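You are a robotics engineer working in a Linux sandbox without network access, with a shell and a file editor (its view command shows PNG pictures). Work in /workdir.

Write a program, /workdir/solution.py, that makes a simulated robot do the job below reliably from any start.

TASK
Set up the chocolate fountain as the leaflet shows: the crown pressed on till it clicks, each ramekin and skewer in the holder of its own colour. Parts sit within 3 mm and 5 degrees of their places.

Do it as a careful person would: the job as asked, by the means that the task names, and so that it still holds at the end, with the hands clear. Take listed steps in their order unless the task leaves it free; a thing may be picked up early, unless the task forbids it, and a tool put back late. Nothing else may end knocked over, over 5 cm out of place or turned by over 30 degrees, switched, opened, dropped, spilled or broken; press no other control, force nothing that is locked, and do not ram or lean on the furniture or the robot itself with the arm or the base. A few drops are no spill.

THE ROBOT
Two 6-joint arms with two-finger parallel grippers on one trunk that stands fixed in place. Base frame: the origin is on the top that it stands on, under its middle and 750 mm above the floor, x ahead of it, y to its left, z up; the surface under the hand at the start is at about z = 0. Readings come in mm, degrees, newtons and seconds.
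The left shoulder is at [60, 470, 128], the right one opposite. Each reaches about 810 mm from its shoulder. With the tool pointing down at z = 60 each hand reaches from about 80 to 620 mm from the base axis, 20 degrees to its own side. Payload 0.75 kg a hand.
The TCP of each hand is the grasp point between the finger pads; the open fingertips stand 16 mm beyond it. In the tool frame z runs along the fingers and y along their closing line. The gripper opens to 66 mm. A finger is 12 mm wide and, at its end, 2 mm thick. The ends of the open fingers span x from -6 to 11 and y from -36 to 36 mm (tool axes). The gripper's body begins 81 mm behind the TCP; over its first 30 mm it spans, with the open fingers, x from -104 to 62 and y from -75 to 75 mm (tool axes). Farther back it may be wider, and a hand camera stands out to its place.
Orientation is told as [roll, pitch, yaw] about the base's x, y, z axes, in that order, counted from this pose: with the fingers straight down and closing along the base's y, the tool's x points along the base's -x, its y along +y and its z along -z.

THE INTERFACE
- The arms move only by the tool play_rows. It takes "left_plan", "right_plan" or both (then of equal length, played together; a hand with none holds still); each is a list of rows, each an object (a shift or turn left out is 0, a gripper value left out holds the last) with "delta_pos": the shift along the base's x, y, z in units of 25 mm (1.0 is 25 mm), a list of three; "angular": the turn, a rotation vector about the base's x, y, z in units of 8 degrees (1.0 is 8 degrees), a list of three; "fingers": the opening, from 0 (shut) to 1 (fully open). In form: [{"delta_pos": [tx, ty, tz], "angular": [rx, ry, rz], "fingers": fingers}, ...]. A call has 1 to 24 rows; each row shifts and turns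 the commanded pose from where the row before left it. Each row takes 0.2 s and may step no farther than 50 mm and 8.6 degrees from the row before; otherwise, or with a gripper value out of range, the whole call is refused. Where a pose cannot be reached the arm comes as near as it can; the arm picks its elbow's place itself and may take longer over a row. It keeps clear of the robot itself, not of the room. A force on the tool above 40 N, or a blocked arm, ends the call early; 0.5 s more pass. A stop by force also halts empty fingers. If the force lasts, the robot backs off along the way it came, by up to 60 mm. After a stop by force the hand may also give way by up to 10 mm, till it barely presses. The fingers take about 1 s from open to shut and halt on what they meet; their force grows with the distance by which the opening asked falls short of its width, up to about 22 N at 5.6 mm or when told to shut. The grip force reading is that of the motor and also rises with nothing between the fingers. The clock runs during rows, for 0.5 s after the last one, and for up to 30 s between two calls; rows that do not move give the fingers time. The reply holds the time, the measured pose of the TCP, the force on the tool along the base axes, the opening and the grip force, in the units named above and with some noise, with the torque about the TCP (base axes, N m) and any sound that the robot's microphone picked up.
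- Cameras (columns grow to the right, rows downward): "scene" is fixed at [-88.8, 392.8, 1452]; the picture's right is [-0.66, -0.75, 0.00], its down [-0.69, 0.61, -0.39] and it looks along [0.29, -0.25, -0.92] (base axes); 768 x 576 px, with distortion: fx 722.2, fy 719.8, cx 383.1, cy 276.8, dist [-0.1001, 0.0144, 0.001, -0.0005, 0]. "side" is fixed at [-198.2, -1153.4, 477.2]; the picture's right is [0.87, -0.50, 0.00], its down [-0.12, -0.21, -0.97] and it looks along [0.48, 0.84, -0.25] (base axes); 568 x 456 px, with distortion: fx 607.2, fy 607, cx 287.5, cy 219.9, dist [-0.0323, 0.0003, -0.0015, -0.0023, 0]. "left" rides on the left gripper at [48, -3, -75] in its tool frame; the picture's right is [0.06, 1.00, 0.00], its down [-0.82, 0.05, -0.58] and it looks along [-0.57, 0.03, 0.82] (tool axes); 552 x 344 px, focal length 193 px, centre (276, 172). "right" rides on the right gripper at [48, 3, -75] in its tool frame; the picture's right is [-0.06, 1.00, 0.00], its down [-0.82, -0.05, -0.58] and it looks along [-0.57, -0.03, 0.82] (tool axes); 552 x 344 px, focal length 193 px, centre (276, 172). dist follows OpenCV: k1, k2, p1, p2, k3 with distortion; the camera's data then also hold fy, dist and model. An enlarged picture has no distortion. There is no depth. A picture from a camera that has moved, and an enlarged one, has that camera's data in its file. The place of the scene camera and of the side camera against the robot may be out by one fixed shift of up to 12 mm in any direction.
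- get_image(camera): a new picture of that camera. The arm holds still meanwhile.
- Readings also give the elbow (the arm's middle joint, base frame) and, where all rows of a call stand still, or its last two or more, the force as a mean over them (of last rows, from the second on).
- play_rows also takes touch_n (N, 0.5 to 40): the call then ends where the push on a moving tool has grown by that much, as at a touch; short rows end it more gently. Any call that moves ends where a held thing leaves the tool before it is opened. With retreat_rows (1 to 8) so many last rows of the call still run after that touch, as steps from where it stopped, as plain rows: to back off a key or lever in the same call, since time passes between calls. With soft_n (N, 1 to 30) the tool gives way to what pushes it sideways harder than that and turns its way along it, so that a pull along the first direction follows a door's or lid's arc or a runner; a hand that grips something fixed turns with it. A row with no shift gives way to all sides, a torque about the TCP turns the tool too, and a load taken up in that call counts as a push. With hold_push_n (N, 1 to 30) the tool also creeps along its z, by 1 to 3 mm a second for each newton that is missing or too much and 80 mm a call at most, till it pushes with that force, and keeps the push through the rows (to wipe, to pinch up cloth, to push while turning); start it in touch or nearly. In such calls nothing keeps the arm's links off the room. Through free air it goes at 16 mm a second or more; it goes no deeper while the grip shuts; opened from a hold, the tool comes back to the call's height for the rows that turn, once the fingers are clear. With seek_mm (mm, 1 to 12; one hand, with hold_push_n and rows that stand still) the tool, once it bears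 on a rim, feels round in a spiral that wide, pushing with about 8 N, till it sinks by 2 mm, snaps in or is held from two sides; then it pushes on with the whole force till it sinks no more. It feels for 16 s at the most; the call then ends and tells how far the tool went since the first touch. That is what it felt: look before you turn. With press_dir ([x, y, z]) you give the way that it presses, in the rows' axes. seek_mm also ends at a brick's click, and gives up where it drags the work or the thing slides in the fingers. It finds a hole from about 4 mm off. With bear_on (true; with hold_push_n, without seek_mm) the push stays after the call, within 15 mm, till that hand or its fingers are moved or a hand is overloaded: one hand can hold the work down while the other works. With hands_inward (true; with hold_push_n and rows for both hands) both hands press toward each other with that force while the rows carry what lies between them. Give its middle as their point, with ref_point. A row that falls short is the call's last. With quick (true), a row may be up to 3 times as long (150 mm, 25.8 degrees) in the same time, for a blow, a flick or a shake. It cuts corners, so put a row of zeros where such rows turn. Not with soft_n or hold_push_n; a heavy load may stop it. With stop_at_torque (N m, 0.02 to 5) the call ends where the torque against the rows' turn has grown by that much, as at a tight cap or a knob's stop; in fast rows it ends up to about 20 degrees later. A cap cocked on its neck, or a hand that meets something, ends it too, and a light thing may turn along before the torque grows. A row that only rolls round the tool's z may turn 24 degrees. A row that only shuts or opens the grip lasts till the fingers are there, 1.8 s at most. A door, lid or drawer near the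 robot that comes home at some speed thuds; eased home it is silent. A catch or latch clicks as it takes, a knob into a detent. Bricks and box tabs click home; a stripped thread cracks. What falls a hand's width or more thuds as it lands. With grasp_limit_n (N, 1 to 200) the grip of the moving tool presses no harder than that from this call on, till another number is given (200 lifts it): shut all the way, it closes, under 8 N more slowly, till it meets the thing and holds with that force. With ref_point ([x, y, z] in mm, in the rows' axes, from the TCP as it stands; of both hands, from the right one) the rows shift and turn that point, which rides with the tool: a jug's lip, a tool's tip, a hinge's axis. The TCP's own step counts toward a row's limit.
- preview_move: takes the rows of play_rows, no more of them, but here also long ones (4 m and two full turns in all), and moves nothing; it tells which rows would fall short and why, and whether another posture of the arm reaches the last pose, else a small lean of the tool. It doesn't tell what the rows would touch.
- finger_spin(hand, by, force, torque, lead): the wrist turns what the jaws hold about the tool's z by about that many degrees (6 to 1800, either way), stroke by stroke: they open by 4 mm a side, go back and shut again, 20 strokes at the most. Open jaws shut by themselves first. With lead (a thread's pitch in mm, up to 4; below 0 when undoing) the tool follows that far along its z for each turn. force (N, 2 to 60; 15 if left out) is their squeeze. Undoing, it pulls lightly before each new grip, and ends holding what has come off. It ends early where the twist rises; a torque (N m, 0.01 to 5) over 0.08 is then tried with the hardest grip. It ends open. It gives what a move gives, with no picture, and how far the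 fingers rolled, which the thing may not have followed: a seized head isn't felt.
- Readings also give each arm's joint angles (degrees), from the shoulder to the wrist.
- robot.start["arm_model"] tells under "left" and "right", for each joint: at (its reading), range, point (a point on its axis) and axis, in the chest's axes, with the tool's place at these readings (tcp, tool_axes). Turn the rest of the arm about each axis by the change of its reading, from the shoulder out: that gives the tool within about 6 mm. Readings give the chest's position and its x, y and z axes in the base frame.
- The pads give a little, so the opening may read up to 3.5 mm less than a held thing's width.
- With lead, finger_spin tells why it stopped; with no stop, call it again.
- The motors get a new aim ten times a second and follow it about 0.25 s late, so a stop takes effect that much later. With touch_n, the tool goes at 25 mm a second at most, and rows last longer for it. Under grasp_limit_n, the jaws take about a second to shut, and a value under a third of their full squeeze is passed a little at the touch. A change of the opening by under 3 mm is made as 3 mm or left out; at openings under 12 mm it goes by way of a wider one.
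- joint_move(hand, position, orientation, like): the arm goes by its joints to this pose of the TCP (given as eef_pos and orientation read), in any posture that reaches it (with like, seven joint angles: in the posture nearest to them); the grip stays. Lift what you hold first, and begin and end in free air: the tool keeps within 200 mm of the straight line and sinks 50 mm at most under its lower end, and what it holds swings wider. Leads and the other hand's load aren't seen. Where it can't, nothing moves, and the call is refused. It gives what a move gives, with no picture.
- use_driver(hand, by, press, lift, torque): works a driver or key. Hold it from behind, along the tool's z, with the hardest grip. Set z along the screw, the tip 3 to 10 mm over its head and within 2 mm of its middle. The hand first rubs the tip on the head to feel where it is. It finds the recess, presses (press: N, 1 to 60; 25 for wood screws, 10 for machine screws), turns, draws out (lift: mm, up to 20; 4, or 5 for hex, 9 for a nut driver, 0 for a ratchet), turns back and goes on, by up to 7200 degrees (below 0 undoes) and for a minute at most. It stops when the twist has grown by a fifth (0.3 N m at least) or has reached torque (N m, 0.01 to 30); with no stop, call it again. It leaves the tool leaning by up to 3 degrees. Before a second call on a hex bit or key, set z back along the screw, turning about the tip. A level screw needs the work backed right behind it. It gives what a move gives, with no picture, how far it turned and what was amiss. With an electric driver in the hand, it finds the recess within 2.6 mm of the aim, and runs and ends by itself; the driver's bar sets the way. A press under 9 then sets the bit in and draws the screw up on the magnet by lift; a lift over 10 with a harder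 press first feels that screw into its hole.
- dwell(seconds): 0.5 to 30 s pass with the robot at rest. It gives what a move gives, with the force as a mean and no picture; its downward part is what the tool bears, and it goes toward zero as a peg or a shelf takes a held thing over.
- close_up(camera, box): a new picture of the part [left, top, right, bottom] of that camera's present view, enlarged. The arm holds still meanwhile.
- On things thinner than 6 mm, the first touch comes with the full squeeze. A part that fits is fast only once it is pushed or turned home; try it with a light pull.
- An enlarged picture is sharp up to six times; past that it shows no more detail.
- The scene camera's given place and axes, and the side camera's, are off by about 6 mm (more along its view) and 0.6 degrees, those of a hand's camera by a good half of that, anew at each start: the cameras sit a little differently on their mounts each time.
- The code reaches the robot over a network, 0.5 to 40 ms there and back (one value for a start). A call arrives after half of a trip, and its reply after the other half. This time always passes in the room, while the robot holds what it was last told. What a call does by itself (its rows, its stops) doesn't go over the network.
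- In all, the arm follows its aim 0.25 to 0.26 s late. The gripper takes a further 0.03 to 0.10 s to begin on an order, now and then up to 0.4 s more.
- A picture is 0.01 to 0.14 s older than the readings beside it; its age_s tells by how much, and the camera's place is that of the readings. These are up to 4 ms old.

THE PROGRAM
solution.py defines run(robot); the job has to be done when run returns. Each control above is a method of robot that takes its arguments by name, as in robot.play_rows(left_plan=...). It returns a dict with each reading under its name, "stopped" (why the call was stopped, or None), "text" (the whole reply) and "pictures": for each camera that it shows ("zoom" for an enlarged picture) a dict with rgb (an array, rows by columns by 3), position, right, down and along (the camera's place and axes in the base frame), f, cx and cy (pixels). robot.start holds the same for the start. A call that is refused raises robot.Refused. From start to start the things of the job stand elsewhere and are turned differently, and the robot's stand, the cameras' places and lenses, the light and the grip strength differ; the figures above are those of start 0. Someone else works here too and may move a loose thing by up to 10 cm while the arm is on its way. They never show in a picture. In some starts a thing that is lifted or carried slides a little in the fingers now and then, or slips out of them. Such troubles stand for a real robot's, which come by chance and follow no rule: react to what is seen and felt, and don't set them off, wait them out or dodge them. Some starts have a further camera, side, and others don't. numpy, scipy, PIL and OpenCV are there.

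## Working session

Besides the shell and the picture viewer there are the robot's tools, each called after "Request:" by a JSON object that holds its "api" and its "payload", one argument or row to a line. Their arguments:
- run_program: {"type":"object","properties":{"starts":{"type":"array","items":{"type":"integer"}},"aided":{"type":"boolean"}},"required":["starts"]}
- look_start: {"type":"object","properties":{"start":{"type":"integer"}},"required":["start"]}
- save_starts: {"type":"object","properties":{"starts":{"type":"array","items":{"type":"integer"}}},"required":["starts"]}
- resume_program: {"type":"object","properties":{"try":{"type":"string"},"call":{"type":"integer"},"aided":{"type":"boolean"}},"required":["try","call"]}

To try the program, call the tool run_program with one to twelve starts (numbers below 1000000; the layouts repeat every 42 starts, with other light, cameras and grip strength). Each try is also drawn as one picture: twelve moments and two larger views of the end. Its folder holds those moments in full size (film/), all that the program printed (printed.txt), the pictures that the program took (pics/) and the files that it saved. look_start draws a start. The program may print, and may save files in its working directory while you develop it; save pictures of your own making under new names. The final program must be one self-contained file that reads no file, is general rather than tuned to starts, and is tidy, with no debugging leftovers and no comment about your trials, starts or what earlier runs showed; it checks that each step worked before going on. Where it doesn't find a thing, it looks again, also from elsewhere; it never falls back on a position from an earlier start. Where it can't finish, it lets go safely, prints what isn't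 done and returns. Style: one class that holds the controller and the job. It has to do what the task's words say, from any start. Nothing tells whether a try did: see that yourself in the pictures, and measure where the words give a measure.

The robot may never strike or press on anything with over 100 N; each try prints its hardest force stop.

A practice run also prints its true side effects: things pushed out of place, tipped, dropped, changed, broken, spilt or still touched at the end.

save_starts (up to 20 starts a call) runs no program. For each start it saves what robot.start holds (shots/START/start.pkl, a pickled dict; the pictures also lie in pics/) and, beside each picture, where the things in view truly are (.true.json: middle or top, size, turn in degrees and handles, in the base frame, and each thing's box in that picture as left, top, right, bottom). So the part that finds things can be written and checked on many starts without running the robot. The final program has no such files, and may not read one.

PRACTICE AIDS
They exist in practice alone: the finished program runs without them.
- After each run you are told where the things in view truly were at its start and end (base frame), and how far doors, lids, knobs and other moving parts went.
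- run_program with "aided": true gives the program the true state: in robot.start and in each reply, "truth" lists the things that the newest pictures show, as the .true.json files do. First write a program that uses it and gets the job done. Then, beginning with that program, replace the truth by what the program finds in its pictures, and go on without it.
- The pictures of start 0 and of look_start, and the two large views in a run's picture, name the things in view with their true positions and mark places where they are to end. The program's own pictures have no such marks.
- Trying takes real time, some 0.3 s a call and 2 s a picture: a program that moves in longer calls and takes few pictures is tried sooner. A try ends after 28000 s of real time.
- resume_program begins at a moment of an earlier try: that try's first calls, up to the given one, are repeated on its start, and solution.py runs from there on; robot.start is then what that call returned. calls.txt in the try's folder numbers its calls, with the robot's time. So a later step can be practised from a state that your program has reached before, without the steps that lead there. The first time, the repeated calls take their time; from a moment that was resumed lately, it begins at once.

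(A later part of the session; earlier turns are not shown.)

```bash
cd /workdir/dev; sed -n 1,520p src/d_job.py
```

```text
class FountainJob:
    """The controller of both arms and the job that they do."""

    def __init__(self, robot):
        self.robot = robot
        self.troubles = (RuntimeError, ValueError, robot.Refused)
        self.reading = robot.start
        self.overview = robot.start["pictures"]["scene"]
        self.scene_fix = np.eye(4)
        self.arms = {side: self.new_arm(side) for side in SHOULDERS}
        self.base = self.rack = None
        self.fixtures, self.parts, self.sightings, self.sockets = [], [], [], []
        self.holder_colours, self.first_plans = {}, []
        self.clicked = False
        self.stance, self.failed_stances, self.least_gap = None, [], GAPS[0]
        self.last_trouble = "it would not stay in place"

    def new_arm(self, side):
        joints, picture = self.read_joints(side), self.robot.start["pictures"][side]
        mount = inverse(self.read_tool(side)) @ camera_pose(picture)
        sunk = np.array([0, 0.7, 0.7, 0, 0, 0])
        return Record(side=side, command=chain(SHOULDERS[side], joints + lag(joints, sunk))[0], way=sunk,
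                      bias=np.zeros(6), offsets=np.zeros(6), shoulder=np.array(SHOULDERS[side]),
                      home=np.array(SHOULDERS[side]), picture=picture, told_mount=mount, mount=mount, lens=1.0,
                      opening=FULL_OPENING, part=None, grip=None, hold=None, sighted=False, parked=False)

    # ------------------------------------------------------------ moving

    def read_tool(self, side):
        rotation = Rotation.from_euler("xyz", self.reading[side + "_orientation"], degrees=True).as_matrix()
        return pose(rotation @ DOWNWARD, self.reading[side + "_eef_pos"])

    def read_joints(self, side, tool=None):
        told = np.radians(self.reading[side + "_joint angles"])[[0, 1, 3, 4, 5, 6]] * JOINT_SIGNS[side]
        joints = solve(SHOULDERS[side], self.read_tool(side) if tool is None else tool, told)
        return joints if abs(joints - told).max() < 2 * DEG else told

    def joints(self, arm):
        return self.read_joints(arm.side) + arm.offsets

    def tool(self, arm):
        return chain(arm.shoulder, self.joints(arm))[0]

    def play(self, arm, targets):
        """Sends the poses as rows.  False if the robot stopped short."""
        rows = []
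        for target in targets:
            shift = target[:3, 3] - arm.command[:3, 3]
            rotation = to_vector(target[:3, :3] @ arm.command[:3, :3].T) / DEG
            count = max(1, math.ceil(max(norm(shift) / 49, norm(rotation) / 8.5)))
            rows += [{"delta_pos": (shift / count / 25).tolist(), "angular": (rotation / count / 8).tolist(),
                      "fingers": 0.0 if arm.part else arm.opening / FULL_OPENING}] * count
            arm.command = target
        for first in range(0, len(rows), 24):
            self.reading = self.robot.play_rows(**{arm.side + "_plan": rows[first:first + 24]})
            if arm.part and arm.part.kind == "crown":
                self.clicked |= any(sound in str(self.reading.get("heard")) for sound in ("snap", "click"))
            if self.reading["stopped"]:
                arm.command, arm.way = self.read_tool(arm.side), np.zeros(6)
                return False
            if any(key.startswith(arm.side + " hand out of reach") for key in self.reading):
                joints = self.read_joints(arm.side)
                arm.command = chain(SHOULDERS[arm.side], joints + arm.bias + lag(joints, arm.way))[0]
                return False
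        return True

    def halt(self):
        return RuntimeError("the arm was stopped: " + (self.reading["stopped"] or "it can't reach there"))

    def swing(self, arm, joints):
        """Goes by the joints, which alone takes the wrist through its straight posture."""
        arm.way, arm.parked = np.sign(joints - self.joints(arm)), False
        told = joints - arm.offsets + arm.bias + lag(joints, arm.way)
        tool = chain(SHOULDERS[arm.side], told)[0]
        self.reading = self.robot.joint_move(
            hand=arm.side, position=tool[:3, 3].tolist(), like=np.insert(told * JOINT_SIGNS[arm.side] / DEG, 2, 0).tolist(),
            orientation=Rotation.from_matrix(tool[:3, :3] @ DOWNWARD).as_euler("xyz", degrees=True).tolist())
        arm.command = self.read_tool(arm.side) if self.reading["stopped"] else tool
        if self.reading["stopped"]:
            raise self.halt()

    def follow(self, arm, path, learn=0.5):
        """Moves through the joint angles, leading each joint by its lag, and learns from what is left."""
        passed, moved, commands = self.joints(arm), np.zeros(6, bool), []
        arm.way, arm.parked = 0.6 * arm.way, False
        for joints in path:
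            moving = abs(joints - passed) > LEAST_STEP
            arm.way = np.where(moving, np.sign(joints - passed), arm.way)
            passed, moved = np.where(moving, joints, passed), moved | moving
            commands.append(passed - arm.offsets + arm.bias + lag(passed, arm.way))
        through = self.play(arm, chain(SHOULDERS[arm.side], np.array(commands + commands[-1:]))[0])
        if through:
            arm.bias = np.clip(arm.bias + learn * moved * (passed - self.joints(arm)), -2 * DEG, 2 * DEG)
        return through

    def line(self, arm, goal, step):
        """Joint angles along the straight way of the tool to the goal."""
        start, joints = self.tool(arm), self.joints(arm)
        shift, rotation = goal[:3, 3] - start[:3, 3], to_vector(goal[:3, :3] @ start[:3, :3].T)
        count, path = math.ceil(max(norm(shift) / step, norm(rotation) / (5 * DEG), 1)), []
        for share in np.arange(1, count + 1) / count:
            joints = solve(arm.shoulder, pose(from_vector(share * rotation) @ start[:3, :3],
                                              start[:3, 3] + share * shift), joints)
            path.append(joints)
        if np.isnan(path).any():
            raise RuntimeError("out of reach")
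        return path

    def glide(self, arm, goal, step=12, learn=0.5):
        if not self.follow(arm, self.line(arm, goal, step), learn):
            raise self.halt()

    def settle(self, arm, goal, point, aside, below, above):
        """Corrects the tool's pose till a point that rides with it is near enough to its aim."""
        for _ in range(6):
            tool = self.tool(arm)
            error = apply(tool, point) - apply(goal, point)
            level = -below <= error[2] <= above
            if level and norm(error[:2]) <= aside and norm(to_vector(tool[:3, :3] @ goal[:3, :3].T)) < DEG:
                return
            self.follow(arm, self.line(arm, shifted(goal, UP * (error[2] - 0.3) * level), 4))
            if self.reading["stopped"]:
                raise self.halt()

    def set_fingers(self, arm, opening):
        """Opens or shuts the fingers and tells how far apart they end."""
        self.reading = self.robot.play_rows(**{arm.side + "_plan": [{"fingers": opening / FULL_OPENING}]})
        return self.reading[arm.side + "_opening"]

    # ------------------------------------------------------------ keeping clear

    def spheres(self, arm, joints, opening, load=None):
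        """Centres and radii of spheres that cover the hand, its load (a part and its hold) and the arm."""
        tool, (shoulder, elbow, _, wrist) = chain(arm.shoulder, joints)
        hand = [finger_spheres(round(opening)), GRIPPER]
        if load:
            points = apply(load[1], surface_points(load[0].kind))
            hand.append(np.c_[points, np.zeros(len(points))])
        hand = np.concatenate(hand)
        links = [wrist + share * (elbow - wrist) for share in np.linspace(0, 1, 7)]
        links += [elbow + share * (shoulder - elbow) for share in (0.2, 0.4, 0.6)]
        return (np.concatenate([apply(tool, hand[:, :3]), np.stack(links, -2)], -2),
                np.r_[hand[:, 3], np.full(len(links), 40)])

    def floor(self, points, margin=0):
        """Height of the board or the table under the points."""
        local = apply(inverse(self.rack), points)[..., :2]
        return BOARD_TOP * ((local > BOARD[0] - margin) & (local < BOARD[1] + margin)).all(-1)

    def room_gap(self, points):
        """Distance from the mast, table, leaflet and wall; before the survey, from all that may stand about."""
        gap = np.minimum(norm(points[:, :2]) - 45, 60)
        if self.rack is None:
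            over_base = 140 - norm(points[:, :2] - self.base.frame[:2, 3]) if self.base else -np.inf
            return np.minimum(gap, np.maximum(points[:, 2] - 175, np.minimum(over_base, points[:, 2] - 90)))
        x, y, z = apply(inverse(self.rack), points).T
        leaflet = np.maximum.reduce([(30 - x + 0.25 * z) * 0.97, z - 330, abs(y - 277) - 260])
        crockery = np.maximum(y - TABLE[0][1] + 20, points[:, 2] - 70)
        board = np.maximum.reduce([BOARD[0][0] - x, x - BOARD[1][0], BOARD[0][1] - y, y - BOARD[1][1],
                                   z - BOARD_TOP + 4])
        return np.minimum.reduce([gap, leaflet, crockery, board, 190 - x, z + 4])

    def clearance(self, arm, joints, opening, load=None, ignore=(), close=()):
        """For each set of joint angles, the least gap to anything.  Near the close parts less will do."""
        centres, radii = self.spheres(arm, joints, opening, load)
        points = centres.reshape(-1, 3)
        gap = self.room_gap(points)
        for thing in self.fixtures + self.parts:
            if thing.frame is not None and not among(thing, ignore) and not (load and thing is load[0]):
                slack = 6 * among(thing, close)
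                gap = np.minimum(gap, distance_from(SHAPES[thing.kind], thing.frame, points) + slack)
        other = self.other(arm)
        if not other.parked and not among(other, ignore):
            for centre, radius in zip(*self.spheres(other, self.joints(other), other.opening)):
                gap = np.minimum(gap, norm(points - centre) - radius)
        gap, hand = gap.reshape(centres.shape[:-1]) - radii, centres[..., :-3, :]
        pedestal = norm(hand - (*arm.shoulder[:2], 57)) - 115 - radii[:-3]
        return np.minimum(gap.min(-1), pedestal.min(-1))

    def other(self, arm):
        return next(other for other in self.arms.values() if other is not arm)

    def waypoints(self, arm, start, goal):
        """Postures to pass through: raised above both ends, and scattered between them."""
        rng, found = np.random.default_rng(0), []
        for joints in (start, goal):
            tool, inward = chain(arm.shoulder, joints)[0], -polar(1, joints[0] / DEG)
            offsets = [up * UP + back * inward for up, back in
                       ((40, 0), (30, 60), (100, 0), (100, 90), (170, 40), (170, 160), (260, 120), (260, 260))]
            offsets += [30 * UP - back * tool[:3, 2] for back in (40, 100)]
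            found.append(solve(arm.shoulder, shifted(tool, np.array(offsets)), joints))
        found.append(start + rng.random((90, 1)) * (goal - start)
                     + rng.normal((0, -15, -10, 0, 0, 0), (20, 20, 25, 15, 20, 15), (90, 6)) * DEG)
        found = np.concatenate(found)
        bent = (found[:, 2] > ELBOW_STRAIGHT + 15 * DEG) & (abs(found[:, 4]) > 12 * DEG)
        return found[bent & ((found > LOWEST + 4 * DEG) & (found < HIGHEST - 4 * DEG)).all(1)]

    def route(self, arm, start, goal):
        """Joint angles along the shortest clear way over the waypoints."""
        load = (arm.part, arm.hold) if arm.part else None
        opening = max(arm.opening, self.reading[arm.side + "_opening"])
        ends = self.clearance(arm, np.array([start, goal]), opening, load)

        def is_clear(path):
            need = np.minimum(ends[0] + 0.15 * span(start, path), ends[1] + 0.15 * span(goal, path)) - 3
            return self.clearance(arm, path, opening, load) >= np.minimum(need, 18)

        stops = self.waypoints(arm, start, goal)
        stops = np.concatenate([[start, goal], stops[is_clear(stops)]])
        lengths, legs = span(stops[:, None], stops) + 30, {}
        for _ in range(600):
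            total, before = dijkstra(lengths, indices=1, return_predecessors=True)
            if total[0] == np.inf:
                break
            way = [0]
            while way[-1] != 1:
                way.append(before[way[-1]])
            for a, b in zip(way, way[1:]):
                if (a, b) not in legs:
                    leg = np.linspace(stops[a], stops[b], math.ceil(lengths[a, b] / 11) + 1)[1:]
                    if not is_clear(leg).all():
                        lengths[a, b] = lengths[b, a] = np.inf
                        break
                    legs[a, b] = leg[::-3][::-1]
            else:
                return np.concatenate([legs[pair] for pair in zip(way, way[1:])])
        raise RuntimeError("no clear way")

    def travel(self, arm, goal):
        """Takes the arm through free air to the goal's joint angles."""
        arm.shoulder = arm.home
        for _ in range(2):
            path = self.route(arm, self.joints(arm), goal)
            if len(path) > 1:
                path = np.insert(path, -1, (path[-2] + 2 * goal) / 3, 0)
            path = path[(abs(path[:, 4]) > 8 * DEG) | (np.arange(len(path)) == len(path) - 1)]
            for leg in np.split(path, np.flatnonzero(np.diff(np.sign(path[:, 4]))) + 1):
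                if self.joints(arm)[4] * np.sign(leg[0, 4]) < 6 * DEG:
                    self.swing(arm, leg[0])
                if not self.follow(arm, leg):
                    raise self.halt()
            if abs(self.joints(arm) - goal).max() < 8 * DEG:
                return
        raise RuntimeError("the arm did not arrive")

    def approach(self, arm, tool, offset):
        """Travels to a pose that lies off the tool's final one, in the posture of that."""
        self.travel(arm, solve(arm.shoulder, shifted(tool, offset), solve(arm.shoulder, tool)))

    def park(self, arm):
        """Folds the arm away to its own side, out of the scene camera's view."""
        if not arm.parked:
            self.travel(arm, np.radians([np.sign(arm.shoulder[1]) * 50, -15, 85, 0, 100, 0]))
            arm.parked = True

    # ------------------------------------------------------------ looking

    def take_view(self, camera, points, margin):
        """A view from the scene or a hand camera, enlarged to the points and a margin round them."""
        arm = self.arms.get(camera)
        whole = arm.picture if arm else self.overview
        size = np.array(whole["rgb"].shape[1::-1])
        frame = self.tool(arm) @ arm.mount if arm else self.scene_fix @ camera_pose(whole)
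        local = apply(inverse(frame), np.reshape(points, (-1, 3)))
        depth = np.maximum(local[:, 2:], 30)
        flat = local[:, :2] / depth
        if whole.get("dist") is not None:
            flat = flat * (1 + whole["dist"][0] * (flat ** 2).sum(1, keepdims=True))
        low, high = (np.clip((whole["cx"], whole["cy"]) + whole["f"] * corner, 0, size)
                     for corner in ((flat - margin / depth).min(0), (flat + margin / depth).max(0)))
        reach = np.clip(((high - low) / size).max(), 1 / 6, 1) * size / 2
        centre = np.clip((low + high) / 2, reach, size - reach)
        box = np.clip(np.r_[centre - reach, centre + reach], 0, np.r_[size, size])
        picture = self.robot.close_up(camera=camera, box=box.tolist())["pictures"]["zoom"]
        if arm:
            told = self.read_joints(camera, camera_pose(picture) @ inverse(arm.told_mount))
            view = make_view(picture, chain(arm.shoulder, told + arm.offsets)[0] @ arm.mount, arm.lens)
            view.told = told
            self.mask_fingers(arm, view)
        else:
            view = make_view(picture, self.scene_fix @ camera_pose(picture))
            self.mask_arms(view)
        view.camera = camera
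        return view

    def mask_fingers(self, arm, view):
        inner = self.reading[arm.side + "_opening"] / 2
        for side in (-1, 1):
            sections = [[(x, side * y, z + 1) for x in (low - 1, high + 1) for y in (inner - 0.3, inner + thick + 3)]
                        for z, low, high, thick in FINGER[:-1]]
            for first, second in zip(sections, sections[1:]):
                cover(view, apply(inverse(arm.mount), first + second))

    def mask_arms(self, view):
        for arm in self.arms.values():
            centres, radii = self.spheres(arm, self.joints(arm), arm.opening)
            local = apply(inverse(view.frame), centres)
            for (x, y), radius in zip(pixels(view, local), (radii + 8) * view.focal / local[:, 2]):
                cv2.circle(view.mask, (int(x), int(y)), int(radius), 1, -1)

    def others(self, things):
        return bodies(other for other in self.fixtures + self.parts
                      if other.frame is not None and not among(other, things))

    def fit_part(self, view, part, frame, shift, tilt):
        """Fits a part that lies within about shift mm and tilt degrees of frame; the fit holds its pose."""
        fits, threaded = [], part.kind == "auger"
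        pivot = next((apply(self.tool(arm), PADS) for arm in self.arms.values() if arm.part is part),
                     middle(part.kind, frame))
        for spin in np.arange(6 if threaded else 1) * np.pi / 3:
            guess = frame @ pose(turn(2, spin))
            fits.append(locate(view, [(SHAPES[part.kind], guess)], pivot,
                               doubt_of(guess, shift, tilt, 25 if threaded else 0.1), self.others([part])))
            fits[-1].frame, fits[-1].view, fits[-1].kind = fits[-1].move @ guess, view, part.kind
        return max(fits, key=lambda fit: fit.merit)

    def look_at(self, camera, part, shift, tilt, view=None, least=FOUND):
        """Finds a part again near where it should be.  False if it doesn't show there."""
        view = view or self.take_view(camera, outline(part), 10 + 3 * shift)
        fit = self.fit_part(view, part, part.frame, shift, tilt)
        if fit.score < (least if part.kind == "skewer" and among(part, self.held()) else least + 0.15):
            wider = self.fit_part(view, part, part.frame, 2.5 * shift, 3 * tilt)
            fit = wider if wider.score > fit.score + 0.12 else fit
        if fit.score >= least:
            part.frame = fit.frame
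        return fit.score >= least

    def look_in_hand(self, arm, view=None):
        """Measures how the part really sits between the fingers, in which it may have slid or swung."""
        part = arm.part
        if self.reading[arm.side + "_opening"] < arm.opening - 6:
            raise RuntimeError("the " + part.kind + " slipped out")
        part.frame = self.tool(arm) @ arm.hold
        view = view or self.take_view(arm.side, outline(part), 20)
        tool = view.frame @ inverse(arm.mount)
        part.frame = tool @ arm.hold
        if not self.look_at(arm.side, part, *((0.3, 0.3) if arm.sighted else (1.2, 2.5)), view):
            if arm.sighted:
                arm.sighted = False
                raise RuntimeError("the skewer has moved in the fingers")
            swung = [tool @ twist(np.r_[0, 0, 0, 0, swing * DEG, 0], PADS) @ arm.hold
                     for swing in range(-60, 61, 15)]
            fit = max((self.fit_part(view, part, frame, 5, 6) for frame in swung), key=lambda fit: fit.score)
            if fit.score < FOUND:
                raise RuntimeError("the " + part.kind + " doesn't show in the hand")
            part.frame = fit.frame
        arm.hold = inverse(tool) @ part.frame

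    def sight_tip(self, arm):
        """Corrects a held skewer's tilt, which its outline hardly tells, by where its tip shows."""
        eye = arm.mount[:3, 3]
        for aside in (15, -15, 20, -20, 13, -13):
            over = self.over_seat(arm, KINDS["skewer"].rise - 2)
            self.glide(arm, shifted(over, aside * over[:3, 1]))
            view = self.take_view(arm.side, apply(self.tool(arm) @ arm.hold, [-55 * UP, 128 * UP]), 12)
            self.look_in_hand(arm, view)
            end = shaft_end(view, arm.part.frame)
            if end is not None:
                tip, seen = apply(arm.hold, [0 * UP, end * UP]) - eye
                lever = tip + eye - PADS
                swing = np.cross(lever, seen * norm(tip) / norm(seen) - tip) / (lever @ tip / norm(tip)) ** 2
                arm.hold = twist(np.r_[0, 0, 0, swing], PADS) @ arm.hold
                if arm.sighted and abs(end) < 4:
                    return
                arm.sighted = True
        raise RuntimeError("the skewer's tip doesn't show")

    def lookout(self, arm, target, aside=0, lean=0, roll=0, beyond=0, nearest=320):
        """Joint angles from which the hand camera looks at the target or beyond it, or None."""
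        bearing = math.atan2(*(target - arm.shoulder)[1::-1]) / DEG + aside
        rotation = turn(2, bearing * DEG) @ turn(1, -lean * DEG) @ DOWNWARD @ turn(2, roll * DEG)
        camera, distances = pose(rotation) @ arm.mount, np.arange(nearest, nearest + 130, 15)[:, None]
        tools = pose(rotation, target + polar(beyond, bearing) - camera[:3, 3] - distances * camera[:3, 2])
        return next((joints for joints in solve(arm.shoulder, tools)
                     if strain(joints) < 6 and self.clearance(arm, joints, FULL_OPENING) > 19), None)

    def looks(self, places, margin):
        """Lists of places with a view of each: first from the scene camera, then from a hand above them."""
        square = np.array([(x, y, z) for x in (-CELL, CELL) for y in (-CELL, CELL) for z in (0, 60)])
        for arm in self.arms.values():
            self.park(arm)
        yield [(place, self.take_view("scene", place + square, margin)) for place in places]
        for arm in self.arms.values():
            for place in places:
                joints = self.lookout(arm, place, lean=-15) if place[1] * np.sign(arm.shoulder[1]) > -150 else None
                if joints is not None:
                    self.travel(arm, joints)
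                    yield [(place, self.take_view(arm.side, place + square, margin))]
            self.park(arm)

    # ------------------------------------------------------------ calibrating

    def find_base(self):
        for tiles in self.looks([np.array([350, y, BOARD_TOP]) for y in (-110, 130)], 130):
            rough = [(score, frame, view) for place, view in tiles for score, frame in scan(
                view, SHAPES["base"], pose(turn(2, np.arange(0, 360, 8) * DEG), place), CELL, 6)]
            rough.sort(key=lambda found: -found[0])
            if rough:
                view = self.take_view(rough[0][2].camera, rough[0][1][:3, 3], 180)
                fits = [(locate(view, [(SHAPES["base"], frame)], frame[:3, 3], doubt_of(frame, 7, 0.7, 4)), frame)
                        for _, frame, _ in rough[:4]]
                fit, frame = max(fits, key=lambda pair: pair[0].score)
                if fit.score >= FOUND:
                    return fit.move @ frame
        raise RuntimeError("the base doesn't show")

    def calibrate(self):
        """Finds each arm's joint offsets and camera mount, and the base's true place, from views of it."""
        rough = self.base.frame
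        for arm in self.arms.values():
            self.park(self.other(arm))
            for stance in LOOKOUTS:
                joints = self.lookout(arm, self.base.frame[:3, 3] + 40 * UP, *stance)
                if joints is None:
                    continue
                self.travel(arm, joints)
                view = self.take_view(arm.side, apply(self.base.frame, circle(140, 20, 12)), 15)
                known = len(self.seen_by(arm)) > 2
                doubt = np.diag([4 if known else 6] * 3 + [(1 if known else 3) * DEG] * 3) ** 2
                fit = locate(view, bodies([self.base]), view.frame[:3, 3], doubt, lens_doubt=0.01)
                if fit.score >= FOUND:
                    loose = fit.doubt + np.diag([0.4] * 3 + [0.1 * DEG] * 3 + [0.001]) ** 2
                    self.sightings.append(Record(
                        side=arm.side, told=view.told, lens=arm.lens * (1 + fit.motion[6]),
                        camera=inverse(fit.move @ self.base.frame) @ view.frame,
                        weight=inverse(np.linalg.cholesky(loose))))
                    self.adjust(rough)
            if len(self.seen_by(arm)) < 3:
                raise RuntimeError("the " + arm.side + " hand's camera doesn't see the base")

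    def seen_by(self, arm):
        return [seen for seen in self.sightings if seen.side == arm.side]

    def adjust(self, rough):
        """Sets the base's place and the arms' errors to what best explains all sightings."""
        spread = np.r_[10, 10, DEG, np.tile(np.r_[np.radians([1, 1.5, 1.5, 2, 2, 3]), [2] * 3, [4] * 3,
                                                  [0.4 * DEG] * 3, 0.008], 2)]

        def errors(values):
            out, values = [values], values * spread
            self.base.frame = pose(turn(2, math.atan2(rough[1, 0], rough[0, 0]) + values[2]),
                                   np.r_[rough[:2, 3] + values[:2], BOARD_TOP])
            for arm, own in zip(self.arms.values(), values[3:].reshape(2, -1)):
                arm.shoulder = arm.home = SHOULDERS[arm.side] + own[6:9]
                arm.offsets, arm.lens = own[:6], 1 + own[15]
                arm.mount = arm.told_mount @ twist(own[9:15], np.zeros(3))
                mine = self.seen_by(arm)
                if mine:
                    model = chain(arm.shoulder, np.array([seen.told for seen in mine]) + arm.offsets)[0] @ arm.mount
                    real = self.base.frame @ np.array([seen.camera for seen in mine])
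                    off = np.c_[model[:, :3, 3] - real[:, :3, 3],
                                to_vector(model[:, :3, :3] @ np.swapaxes(real[:, :3, :3], 1, 2)),
                                [seen.lens - arm.lens for seen in mine]]
                    out += [seen.weight @ row for seen, row in zip(mine, off)]
            return np.concatenate(out)

        errors(least_squares(errors, np.zeros(len(spread)), loss="soft_l1", f_scale=2, max_nfev=12).x)

    def register_scene(self):
        """Corrects the scene camera's pose so that it shows the base where the hands found it."""
        for arm in self.arms.values():
            self.park(arm)
        centre = self.base.frame[:3, 3]
        view = self.take_view("scene", centre, 170)
        lever = np.eye(6)
        lever[:3, 3:] = np.cross(np.eye(3), centre - view.frame[:3, 3]).T
        fit = locate(view, bodies([self.base]), centre, lever @ np.diag([7.0] * 3 + [0.5 * DEG] * 3) ** 2 @ lever.T)
        if fit.score < FOUND:
            raise RuntimeError("the base is not where the hands saw it")
        self.scene_fix = inverse(fit.move) @ self.scene_fix
        for name, (places, radius, height) in HOLDERS.items():
            self.holder_colours[name] = np.array([
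                colour_at(view, apply(fit.move @ self.base.frame, at + circle(radius, height, 40)),
                          [(SHAPES["base"], fit.move @ self.base.frame)]) for at in places])

    # ------------------------------------------------------------ finding the parts

    @staticmethod
    def resting_poses(name, tilt, place):
        """Poses of a part that lies so tilted at a place, facing every way."""
        item = SHAPES[name][0]
        count = max(1, round(2 * np.pi * math.sin(tilt * DEG) * item.radius / 10))
        rotations = turn(2, np.arange(count) * 2 * np.pi / count) @ turn(1, tilt * DEG)
        height = -(surface_points(name) @ rotations[0, 2]).min()
        return pose(rotations, place - rotations @ item.middle * (1, 1, 0) + height * UP)

    def rested(self, part, frame, view):
        """The pose slid along the line of sight, which tells distance poorly, to where the part bears."""
        ray = middle(part.kind, frame) - view.frame[:3, 3]
        if frame[2, 2] > 0.98 and part.kind in ("auger", "skewer"):
            drop = 2 * BOARD_TOP - frame[2, 3]
            return shifted(frame, ray / ray[2] * drop) if abs(drop) < 25 else frame
        slides = np.arange(-35, 50)[:, None] * ray / norm(ray)
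        points = (apply(frame, surface_points(part.kind)) + slides[:, None]).reshape(-1, 3)
        gap = points[:, 2] - self.floor(points, -8)
        for thing in [self.base] + [other for other in self.parts if other.placed]:
            gap = np.minimum(gap, distance_from(SHAPES[thing.kind], thing.frame, points))
        bears = gap.reshape(len(slides), -1).min(1) < 0.5
        return shifted(frame, slides[bears.argmax()]) if bears.any() and not bears[0] else frame

    def on_table(self, points):
        """Whether the points are over the table, and not over the robot's feet or behind the leaflet."""
        local = apply(inverse(self.rack), points)[:, :2]
        feet = np.min([norm(points[:, :2] - shoulder[:2]) for shoulder in SHOULDERS.values()], 0)
        return (((local > TABLE[0]) & (local < TABLE[1])).all(1) & (feet > 118)
                & (self.room_gap(points * (1, 1, 0) + 30 * UP) > 0))

    def is_free(self, part, frame):
        """Whether the part could lie there without being inside something else."""
        points, centre = apply(frame, surface_points(part.kind)), middle(part.kind, frame)
        if (not self.on_table(centre[None])[0] or points[:, 2].min() < -14
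                or any(norm(centre - spot) < 15 for spot in part.refuted)):
            return False
        for thing in [self.base] + self.parts:
            if thing is not part and thing.frame is not None:
                alike = thing.kind == part.kind or not (thing is self.base or thing.placed)
                reach = max(0.6 * SHAPES[thing.kind][0].profile[:, 0].max(), 15)
                if alike and norm((centre - middle(thing.kind, thing.frame))[:2]) < reach:
                    return False
                if (distance_from(SHAPES[thing.kind], thing.frame, points) < 0.5).mean() > 0.2:
```

```bash
cd /workdir/dev; sed -n 520,900p src/d_job.py
```

```text
                if (distance_from(SHAPES[thing.kind], thing.frame, points) < 0.5).mean() > 0.2:
                    return False
        return True

    def is_genuine(self, part, fit):
        """Whether a fit shows the part itself, and not edges of things that are known to be there."""
        view, frame = fit.view, fit.frame
        sight = middle(part.kind, frame) - view.frame[:3, 3]
        if not fit.score or part.kind == "skewer" and abs(sight @ frame[:3, 2]) > 0.99 * norm(sight):
            return False
        whole = visible_edges(view, [(SHAPES[part.kind], frame)], cropped=False)
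        if len(fit.edges.points) < 0.45 * len(whole.points):
            return False
        known = visible_edges(view, self.others([part]), gap=2, most=20000).points
        gaps = KDTree(pixels(view, known)).query(pixels(view, fit.edges.points))[0] * norm(sight) / view.focal
        return (gaps < 0.9).mean() < 0.55 and self.is_free(part, self.rested(part, frame, view))

    def fit_upright(self, part, tiles):
        """The best fits of the part standing upright anywhere on the tiles."""
        hits = [hit + (view,) for place, view in tiles
                for hit in scan(view, SHAPES[part.kind], [pose(position=place)], CELL, 5)]
        hits = sorted((hit for hit in hits if self.is_free(part, hit[1])), key=lambda hit: -hit[0])
        fits = sorted((self.fit_part(view, part, frame, (4, 4, 6), 6) for _, frame, view in hits[:5]),
                      key=lambda fit: -fit.score)
        return [self.look_closer(fit.view.camera, part, fit.frame, (2, 2, 5), 5) for fit in fits[:1]]

    def fit_lying(self, part, view, spot):
        """The best fits of the part lying near a spot in any tilt."""
        shape, place = SHAPES[part.kind], spot * (1, 1, 0) + self.floor(spot) * UP
        tilts = KINDS[part.kind].rests
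        if part.last_seen is not None and part.kind != "skewer" or part.tries > 3:
            tilts += (35, 70, 110, 145, 180)
        hits = [hit for tilt in tilts for hit in scan(
            view, shape, self.resting_poses(part.kind, tilt, place), 5 + 0.7 * shape[0].radius, 3, 1)]
        hits.sort(key=lambda hit: -hit[0])
        fits = [self.fit_part(view, part, frame, (3, 3, 5), 7) for _, frame in hits[:30]]
        return sorted(fits, key=lambda fit: -fit.score)[:3]

    def oddities(self, tiles):
        """Spots on the table that stand out from the wood and that no known thing accounts for."""
        ticks = np.arange(-CELL - 30, CELL + 31, 2.0)
        square, known = np.stack(np.broadcast_arrays(ticks[:, None], ticks, 15), -1), []
        for thing in self.fixtures + self.parts:
            for item in SHAPES[thing.kind] if thing.frame is not None else ():
                points = apply(thing.frame, surface_points(item.name) + item.at)
                known.append(points[points[:, 2] > 2 * BOARD_TOP + 4] if among(thing, self.fixtures) else points)
        plans = []
        for place, view in tiles:
            view, grid = Record(**{**vars(view), "mask": view.mask.copy()}), place + square
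            for points in filter(len, known):
                local = apply(inverse(view.frame), points)
                if local[:, 2].min() > 20:
                    cover(view, local)
            plans.append(ground_plan(view, grid, self.on_table(grid.reshape(-1, 3)).reshape(len(ticks), -1)))
        from_scene = tiles[0][1].camera == "scene"
        spots = [(oddness * (0.5 if norm(spot - self.base.frame[:3, 3]) < 140 else 1), spot, tiles[k][1])
                 for oddness, spot, k in odd_spots(plans, from_scene and self.first_plans)]
        if from_scene and not self.first_plans:
            self.first_plans = plans
        return sorted(spots, key=lambda spot: -spot[0])[:7]

    def search(self, parts, tiles):
        """Seeks parts on the tiles: upright anywhere, then in any tilt at the oddities.  True if all show."""
        def missing():
            return {part.kind: part for part in parts if part.frame is None}

        def accept(fits, least):
            """Notes the best of these rival fits if it is good enough; else gives them all back."""
            for fit in sorted(fits, key=lambda fit: -fit.score):
                part = missing().get(fit.kind)
                if part and fit.score >= least and self.is_genuine(part, fit):
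                    self.note(part, fit)
                    return []
            return fits

        doubtful = []
        for name in [part.kind for part in parts if part.kind != "skewer"]:
            doubtful += accept(self.fit_upright(missing()[name], tiles), CERTAIN)
        for rarity, spot, view in self.oddities(tiles):
            if missing():
                view = self.take_view(view.camera, spot, 110)
                fits = [fit for part in missing().values() for fit in self.fit_lying(part, view, spot)]
                doubtful += accept(fits, CERTAIN - 0.1 * rarity)
        for _ in parts:
            accept(doubtful, LIKELY + 0.05)
        return not missing()

    def look_closer(self, camera, part, frame, shift, tilt):
        view = self.take_view(camera, apply(frame, surface_points(part.kind)), 10 + 2 * np.max(shift))
        return self.fit_part(view, part, frame, shift, tilt)

    def note(self, part, fit):
        """Records where a part was found and what colour it has."""
        if part.kind == "ramekin":
            points = apply(fit.frame, circle(25.9, 35.1, 60) if fit.frame[2, 2] > 0.6 else circle(27.1, 24, 60))
            points = points[np.argsort(points[:, 2])[40:]]
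        else:
            points = apply(fit.frame, np.r_[circle(5.6, 126.8, 16), circle(3, 128.1, 16), circle(6.1, 105, 16)])
        if part.kind in HOLDERS:
            part.colour = colour_at(fit.view, points, [(SHAPES[part.kind], fit.frame)])
        part.frame = self.rested(part, fit.frame, fit.view)

    def match_colours(self):
        """Gives each loose ramekin and skewer the free holder that is most like it in colour."""
        for name, colours in self.holder_colours.items():
            parts = [part for part in self.parts if part.kind == name and part.colour is not None]
            free = [k for k in range(len(colours)) if all(part.holder != k for part in parts if part.placed)]
            loose = [part for part in parts if not part.placed]
            if loose:
                for i, k in zip(*linear_sum_assignment([norm(colours[free] - part.colour) ** 2 for part in loose])):
                    loose[i].holder = free[k]

    def find_rack(self, tiles):
        """Finds the row of skewers, and with it the board and the leaflet."""
        def fit_rack(frame):
            fit = locate(view, [(SHAPES["full rack"], frame)], frame[:3, 3], doubt_of(frame, (3, 3, 1), 0.3, 2))
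            return fit.move @ frame

        yaws = turn(2, np.arange(-6, 7, 3) * DEG)
        _, rack, view = max((hit + (view,) for place, view in tiles for hit in scan(
            view, SHAPES["full rack"], pose(yaws, place + BOARD_TOP * UP), CELL, 3)), key=lambda hit: hit[0],
            default=(0, None, None))
        if rack is None:
            return False
        # The row fits nearly as well one socket farther on, so its ends are told by the single skewers.
        row = np.array([(0, SOCKET_PITCH * (k - 5.5), 0) for k in range(12)])
        view = self.take_view(view.camera, apply(rack, np.r_[row, row + 130 * UP]), 15)
        rack, sample = fit_rack(rack), Record(kind="skewer")
        fits = [self.fit_part(view, sample, rack @ pose(position=place), 1.5, 2) for place in row]
        shown = np.convolve([fit.score if len(fit.edges.points) >= 25 else FOUND for fit in fits], np.ones(6), "valid")
        if shown.max() < 6 * LIKELY:
            return False
        rack = fit_rack(rack @ pose(position=(0, SOCKET_PITCH * (shown.argmax() - 3), 0)))
        self.rack = pose(turn(2, math.atan2(rack[1, 0], rack[0, 0])), rack[:3, 3] * (1, 1, 0))
        self.fixtures.append(Record(kind="rack", frame=rack))
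        self.sockets = [rack @ pose(position=socket) for socket in SOCKETS]
        view = self.take_view(view.camera, apply(rack, [(0, y, z) for y in (-100, 100) for z in (0, 130)]), 15)
        for socket in self.sockets:
            part = self.add_part("skewer")
            fit = self.fit_part(view, part, socket, 1, 2)
            if fit.score >= FOUND and len(fit.edges.points) >= 40:
                self.note(part, fit)
        return True

    def add_part(self, name):
        self.parts.append(Record(kind=name, frame=None, last_seen=None, refuted=[], colour=None, holder=None,
                                 spot=None, placed=False, tries=0))
        return self.parts[-1]

    def survey(self):
        """Finds the parts; any that doesn't show yet is sought again when its turn comes."""
        looks = self.looks(WORKSPACE, 45)
        tiles = next(looks)
        if not any(self.find_rack(some) for some in itertools.chain([tiles], looks)):
            raise RuntimeError("the skewers' rack doesn't show")
        for arm in self.arms.values():
            self.park(arm)
        for name in ("basin",) + ON_THE_TOWER[:3] + ("tower", "auger") + ("ramekin",) * 3 + ("crown",):
            self.add_part(name)
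        self.search([part for part in self.parts if part.frame is None], tiles)
        self.fixtures += [Record(kind="stand", frame=pose(position=part.frame[:3, 3]))
                          for part in self.parts if part.kind == "auger" and part.frame is not None]
        self.parts.sort(key=lambda part: ORDER.index(part.kind))
        self.match_colours()

    def find_again(self, part):
        """Seeks a part that is not where it was: there first, then all over the table and the base."""
        for arm in self.arms.values():
            self.park(arm)
        guesses = [(part.last_seen, 5, 8)] if part.last_seen is not None else []
        if part.kind not in HOLDERS or part.holder is not None:
            guesses.append((self.seat(part), (3, 3, 5), 6))
        if part.kind == "skewer":
            guesses += [(socket, 1.5, 2) for socket in self.sockets if self.is_free(part, socket)]
        fits = [self.look_closer("scene", part, *guess) for guess in guesses]
        fit = max((fit for fit in fits if self.is_genuine(part, fit)), key=lambda fit: fit.score, default=None)
        if fit and fit.score > 0.62:
            self.note(part, fit)
        elif not any(self.search([part], tiles) for tiles in self.looks(WORKSPACE, 45)):
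            part.refuted.clear()
            raise RuntimeError("the " + part.kind + " can't be found")
        self.match_colours()

    @staticmethod
    def lose(part):
        if part.frame is not None:
            part.last_seen, part.frame, part.placed = part.frame, None, False

    def review(self, parts):
        """Checks with the scene camera that parts in plain sight are where they should be."""
        def is_missing(fit):
            return len(fit.edges.points) >= 30 and fit.score < FOUND

        parts = [part for part in parts if part.frame is not None and not among(part, self.held())]
        if parts:
            view = self.take_view("scene", np.concatenate([outline(part) for part in parts]), 15)
            for part in parts:
                shift = 1.2 if part.placed and part.kind != "skewer" else 2.5
                if (is_missing(self.fit_part(view, part, part.frame, shift, shift))
                        and is_missing(self.look_closer("scene", part, part.frame, shift, shift))):
                    self.lose(part)

    def review_base(self):
        """Follows the base, and what stands on it, if the scene camera shows that it has moved."""
        placed, frame = [part for part in self.parts if part.placed], self.base.frame
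        view = self.take_view("scene", frame[:3, 3], 170)
        fit = locate(view, bodies([self.base]), frame[:3, 3], doubt_of(frame, (3, 3, 0.1), 0.02, 1.5),
                     self.others([self.base]))
        move = fit.move
        if fit.score < FOUND - 0.1 and len(fit.edges.points) > 100:
            found = self.find_base()
            move = pose(turn(2, math.atan2(found[1, 0], found[0, 0])), (*found[:2, 3], BOARD_TOP)) @ inverse(frame)
        if norm(apply(move @ frame, circle(120, 0, 4)) - apply(frame, circle(120, 0, 4))).max() > 1.5:
            for thing in [self.base] + placed:
                thing.frame = move @ thing.frame

    # ------------------------------------------------------------ choosing grips

    def held(self):
        return [arm.part for arm in self.arms.values() if arm.part]

    def seat(self, part):
        """Where the part is to go: its place on the base, or a spot where it is set aside."""
        if part.spot is not None:
            return part.spot
        holder = HOLDERS[part.kind][0][part.holder] if part.kind in HOLDERS else 0
        return self.base.frame @ pose(position=KINDS[part.kind].seat * UP + holder)

    def lift_for(self, part, grip):
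        """How far the part has to be raised to come free, also from the fountain itself."""
        off = apply(inverse(self.seat(part)), part.frame[:3, 3])
        return max(grip.lift, (KINDS[part.kind].rise - off[2]) * (norm(off[:2]) < 15))

    def hold_for(self, part, grip, lean):
        """The part's pose in the tool's frame when the tool leans by so many degrees from its axis."""
        rotation, point = turn(1, -lean * DEG) @ DOWNWARD, apply(part.frame, (grip.low + 6) * UP)
        depth = min(grip.depth, max(3.0, point[2] - self.floor(point) - 1.5))
        corner = 6.25 * abs(math.sin(lean * DEG))
        height = depth * math.cos(lean * DEG) + (grip.low + corner if abs(lean) <= 90 else grip.high - corner)
        return inverse(pose(rotation, height * UP - rotation @ (3.2, 0, FINGER[0, 0] - depth)))

    @staticmethod
    def wide_enough(part):
        if part.kind == "skewer" and part.frame[2, 2] < 0.5:
            return 19
        return min(FULL_OPENING, max(KINDS[part.kind].width + 12, 26))

    @staticmethod
    def way_out(tool, frame, name):
        """The shift that takes the open fingers off a part."""
        back = -tool[..., :3, 2] + 0.4 * UP
        tips = apply(inverse(frame), apply(tool, (3, 0, FINGER[0, 0])))
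        above = np.maximum(0, SHAPES[name][0].profile[:, 1].max() - tips[..., 2])
        return back / norm(back)[..., None] * (28 + np.minimum(above, 25))[..., None]

    def stances(self, arm, part, grip, hold, frame, rise, spins):
        """Cost and tool pose for each way round a part at frame: to come or go open, and to lift or lower it."""
        tools = frame @ pose(turn(2, spins)) @ inverse(hold)
        out, joints = self.way_out(tools, frame, part.kind), solve(arm.shoulder, tools)
        moves = [solve(arm.shoulder, shifted(tools, shift), joints)
                 for shift in (out / 2, out, rise * UP / 2, rise * UP)]
        cost = strain(joints)
        for moved in moves:
            cost = np.maximum(cost, strain(moved))
            cost[abs(moved - joints).max(1) > 50 * DEG] = np.inf
        for failed in self.failed_stances:
            unlike = ((tools - failed)[:, :3] ** 2 / (0.4, 0.4, 0.4, 40 ** 2)).sum((1, 2))
            cost += 4 * np.exp(-unlike)
        able = np.flatnonzero(cost < np.inf)
        if len(able):
            was, part.frame = part.frame, frame
            away = [] if self.other(arm).part and frame is was else [self.other(arm)]
            gaps = [self.clearance(arm, posture[able], self.wide_enough(part), ignore=away, close=[part]) + more
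                    for posture, more in ((joints, 0), (moves[0], 0), (moves[1], -3))]
            gaps += [self.clearance(arm, posture[able], grip.width, ignore=away + [part]) for posture in moves[2:]]
            gaps, part.frame = np.array(gaps), was
            cost[able] += np.where(gaps.min(0) < self.least_gap, np.inf, (np.maximum(0, 14 - gaps) ** 2).sum(0) / 50)
        return cost, tools

    def best_stance(self, arm, part, grip, hold, frame, rise, near=None):
        """Cost and tool pose of the cheapest stance; with near, among those close to that tool pose."""
        spins, extra = np.arange(0, 360, 10) * DEG, 0
        if frame[2, 2] < 0.9:
            spins = np.r_[spins, math.atan2(frame[2, 1], frame[2, 0]) + np.array([0, np.pi])]
        if near is not None:
            between = inverse(frame) @ near @ hold
            turns = np.array([0, -5, 5, -10, 10, -15, 15])
            spins = math.atan2(between[1, 0] - between[0, 1], between[0, 0] + between[1, 1]) + turns * DEG
            extra = abs(turns) / 5
        cost, tools = self.stances(arm, part, grip, hold, frame, rise, spins)
        return cost.min(), tools[(cost + extra).argmin()]

    def plan(self, part, goal, rise, arms=None, grip=None):
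        """The best arm and lean to take the part where it lies and bring it to the goal; cost inf if none."""
        grip, best = grip or KINDS[part.kind], Record(cost=np.inf)
        lift = 0 if among(part, self.held()) else self.lift_for(part, grip)
        least, most = grip.leans
        for lean in sorted(range(least, most + 1, 5), key=lambda lean: abs(lean - grip.lean)):
            hold = self.hold_for(part, grip, lean)
            for arm in arms or self.arms.values():
                cost = ((lean - grip.lean) / min(30, (most - least) / 3)) ** 2
                if cost < best.cost:
                    more, tool = self.best_stance(arm, part, grip, hold, part.frame, lift)
                    cost += more
                if cost < best.cost:
                    cost += self.best_stance(arm, part, grip, hold, goal, rise)[0]
                if cost < best.cost:
                    best = Record(cost=cost, arm=arm, grip=grip, hold=hold, tool=tool, lift=lift, lean=lean)
        return best

    def spare_poses(self, part):
        """Poses in which the part can be set down with room round it: upright ones, then lying ones."""
        grid = np.array([(x, y, 0.0) for x in range(130, int(self.rack[0, 3]) - 70, 15) for y in range(-400, 401, 15)])
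        reach = SHAPES[part.kind][0].radius + 8
        level = self.floor(grid, reach) == self.floor(grid, -reach)
        grid[:, 2] = self.floor(grid)
        room = np.minimum.reduce([norm(grid[:, :2] - shoulder[:2]) - 170 for shoulder in SHOULDERS.values()]
                                 + [norm(grid[:, :2]) - 90])
        for thing in self.fixtures + self.parts:
            if thing is not part and thing.frame is not None:
                for item in SHAPES[thing.kind]:
                    room = np.minimum(room, norm((grid - apply(thing.frame, item.at + item.middle))[:, :2]) - item.radius)
        grid, room = grid[level & (room > reach)], room[level & (room > reach)]
        merit = np.minimum(room - reach, 35) - 0.1 * norm(grid - self.base.frame[:3, 3] * (0.8, 0.3, 1))
        spots = grid[peaks(grid, merit, 6, 70)]
        poses = [pose(position=spot) for spot in spots if part.kind != "skewer"]
        tilts = (83, 68) if part.kind == "skewer" else [tilt for tilt in KINDS[part.kind].rests if tilt > 80]
        for tilt, spot in itertools.product(tilts, spots[:2]):
            frames = self.resting_poses(part.kind, tilt, spot)
            poses += list(frames[::len(frames) // 6])
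        return poses

    def plan_relay(self, part, limit):
        """A plan that sets the part down where a second grip can bring it home, both cheaper than limit."""
        was, best = part.frame, Record(cost=np.inf)
        for spot in self.spare_poses(part):
            part.frame = spot
            onward = self.plan(part, self.seat(part), KINDS[part.kind].rise).cost
            part.frame = was
            if onward < min(limit, best.cost):
                plan = self.plan(part, spot, KINDS[part.kind].lift)
                plan.cost, plan.spot = max(plan.cost, onward), spot
                best = plan if plan.cost < min(limit, best.cost) else best
            if best.cost < 4:
                break
        return best

    def plan_passing(self, part):
        """A plan that brings a skewer to its holder by way of the other hand."""
        was, best = part.frame, Record(cost=np.inf)
        for placer in self.arms.values():
            part.frame = self.meeting()
            onward = self.plan(part, self.seat(part), KINDS[part.kind].rise, [placer]).cost
            part.frame = was
            for arm, grip, bother in ((self.other(placer), BY_THE_NECK, 3), (placer, BY_THE_END, 8)):
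                if onward + bother < best.cost:
                    plan = self.plan(part, self.meeting(), 0, [arm], grip)
                    plan.cost = max(plan.cost, onward) + bother
                    best = plan if plan.cost < best.cost else best
        return best

    # ------------------------------------------------------------ taking

    def aim_at(self, arm, part, plan, tool):
        """Looks at the part from just off the tool's pose and gives the pose that grips it as it is seen."""
        planned, grasped = middle(part.kind, part.frame), apply(part.frame, 105 * UP)
        self.approach(arm, tool, self.way_out(tool, part.frame, part.kind))
        if not self.look_at(arm.side, part, 3, 3, least=LIKELY):
            part.refuted.append(planned)
            self.lose(part)
            raise RuntimeError("the " + part.kind + " is not where it was")
        if self.held():
            error = apply(part.frame, 105 * UP) - grasped
            arm.shoulder, part.frame = arm.shoulder - error, shifted(part.frame, -error)
        else:
            near = [other for other in self.parts if other is not part and not other.placed
                    and other.frame is not None and norm(middle(other.kind, other.frame) - planned) < 230]
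            self.review(near)
            if any(other.frame is None for other in near):
                raise RuntimeError("something has been moved")
            if part.kind == "skewer" and part.frame[2, 2] > 0.99:
```

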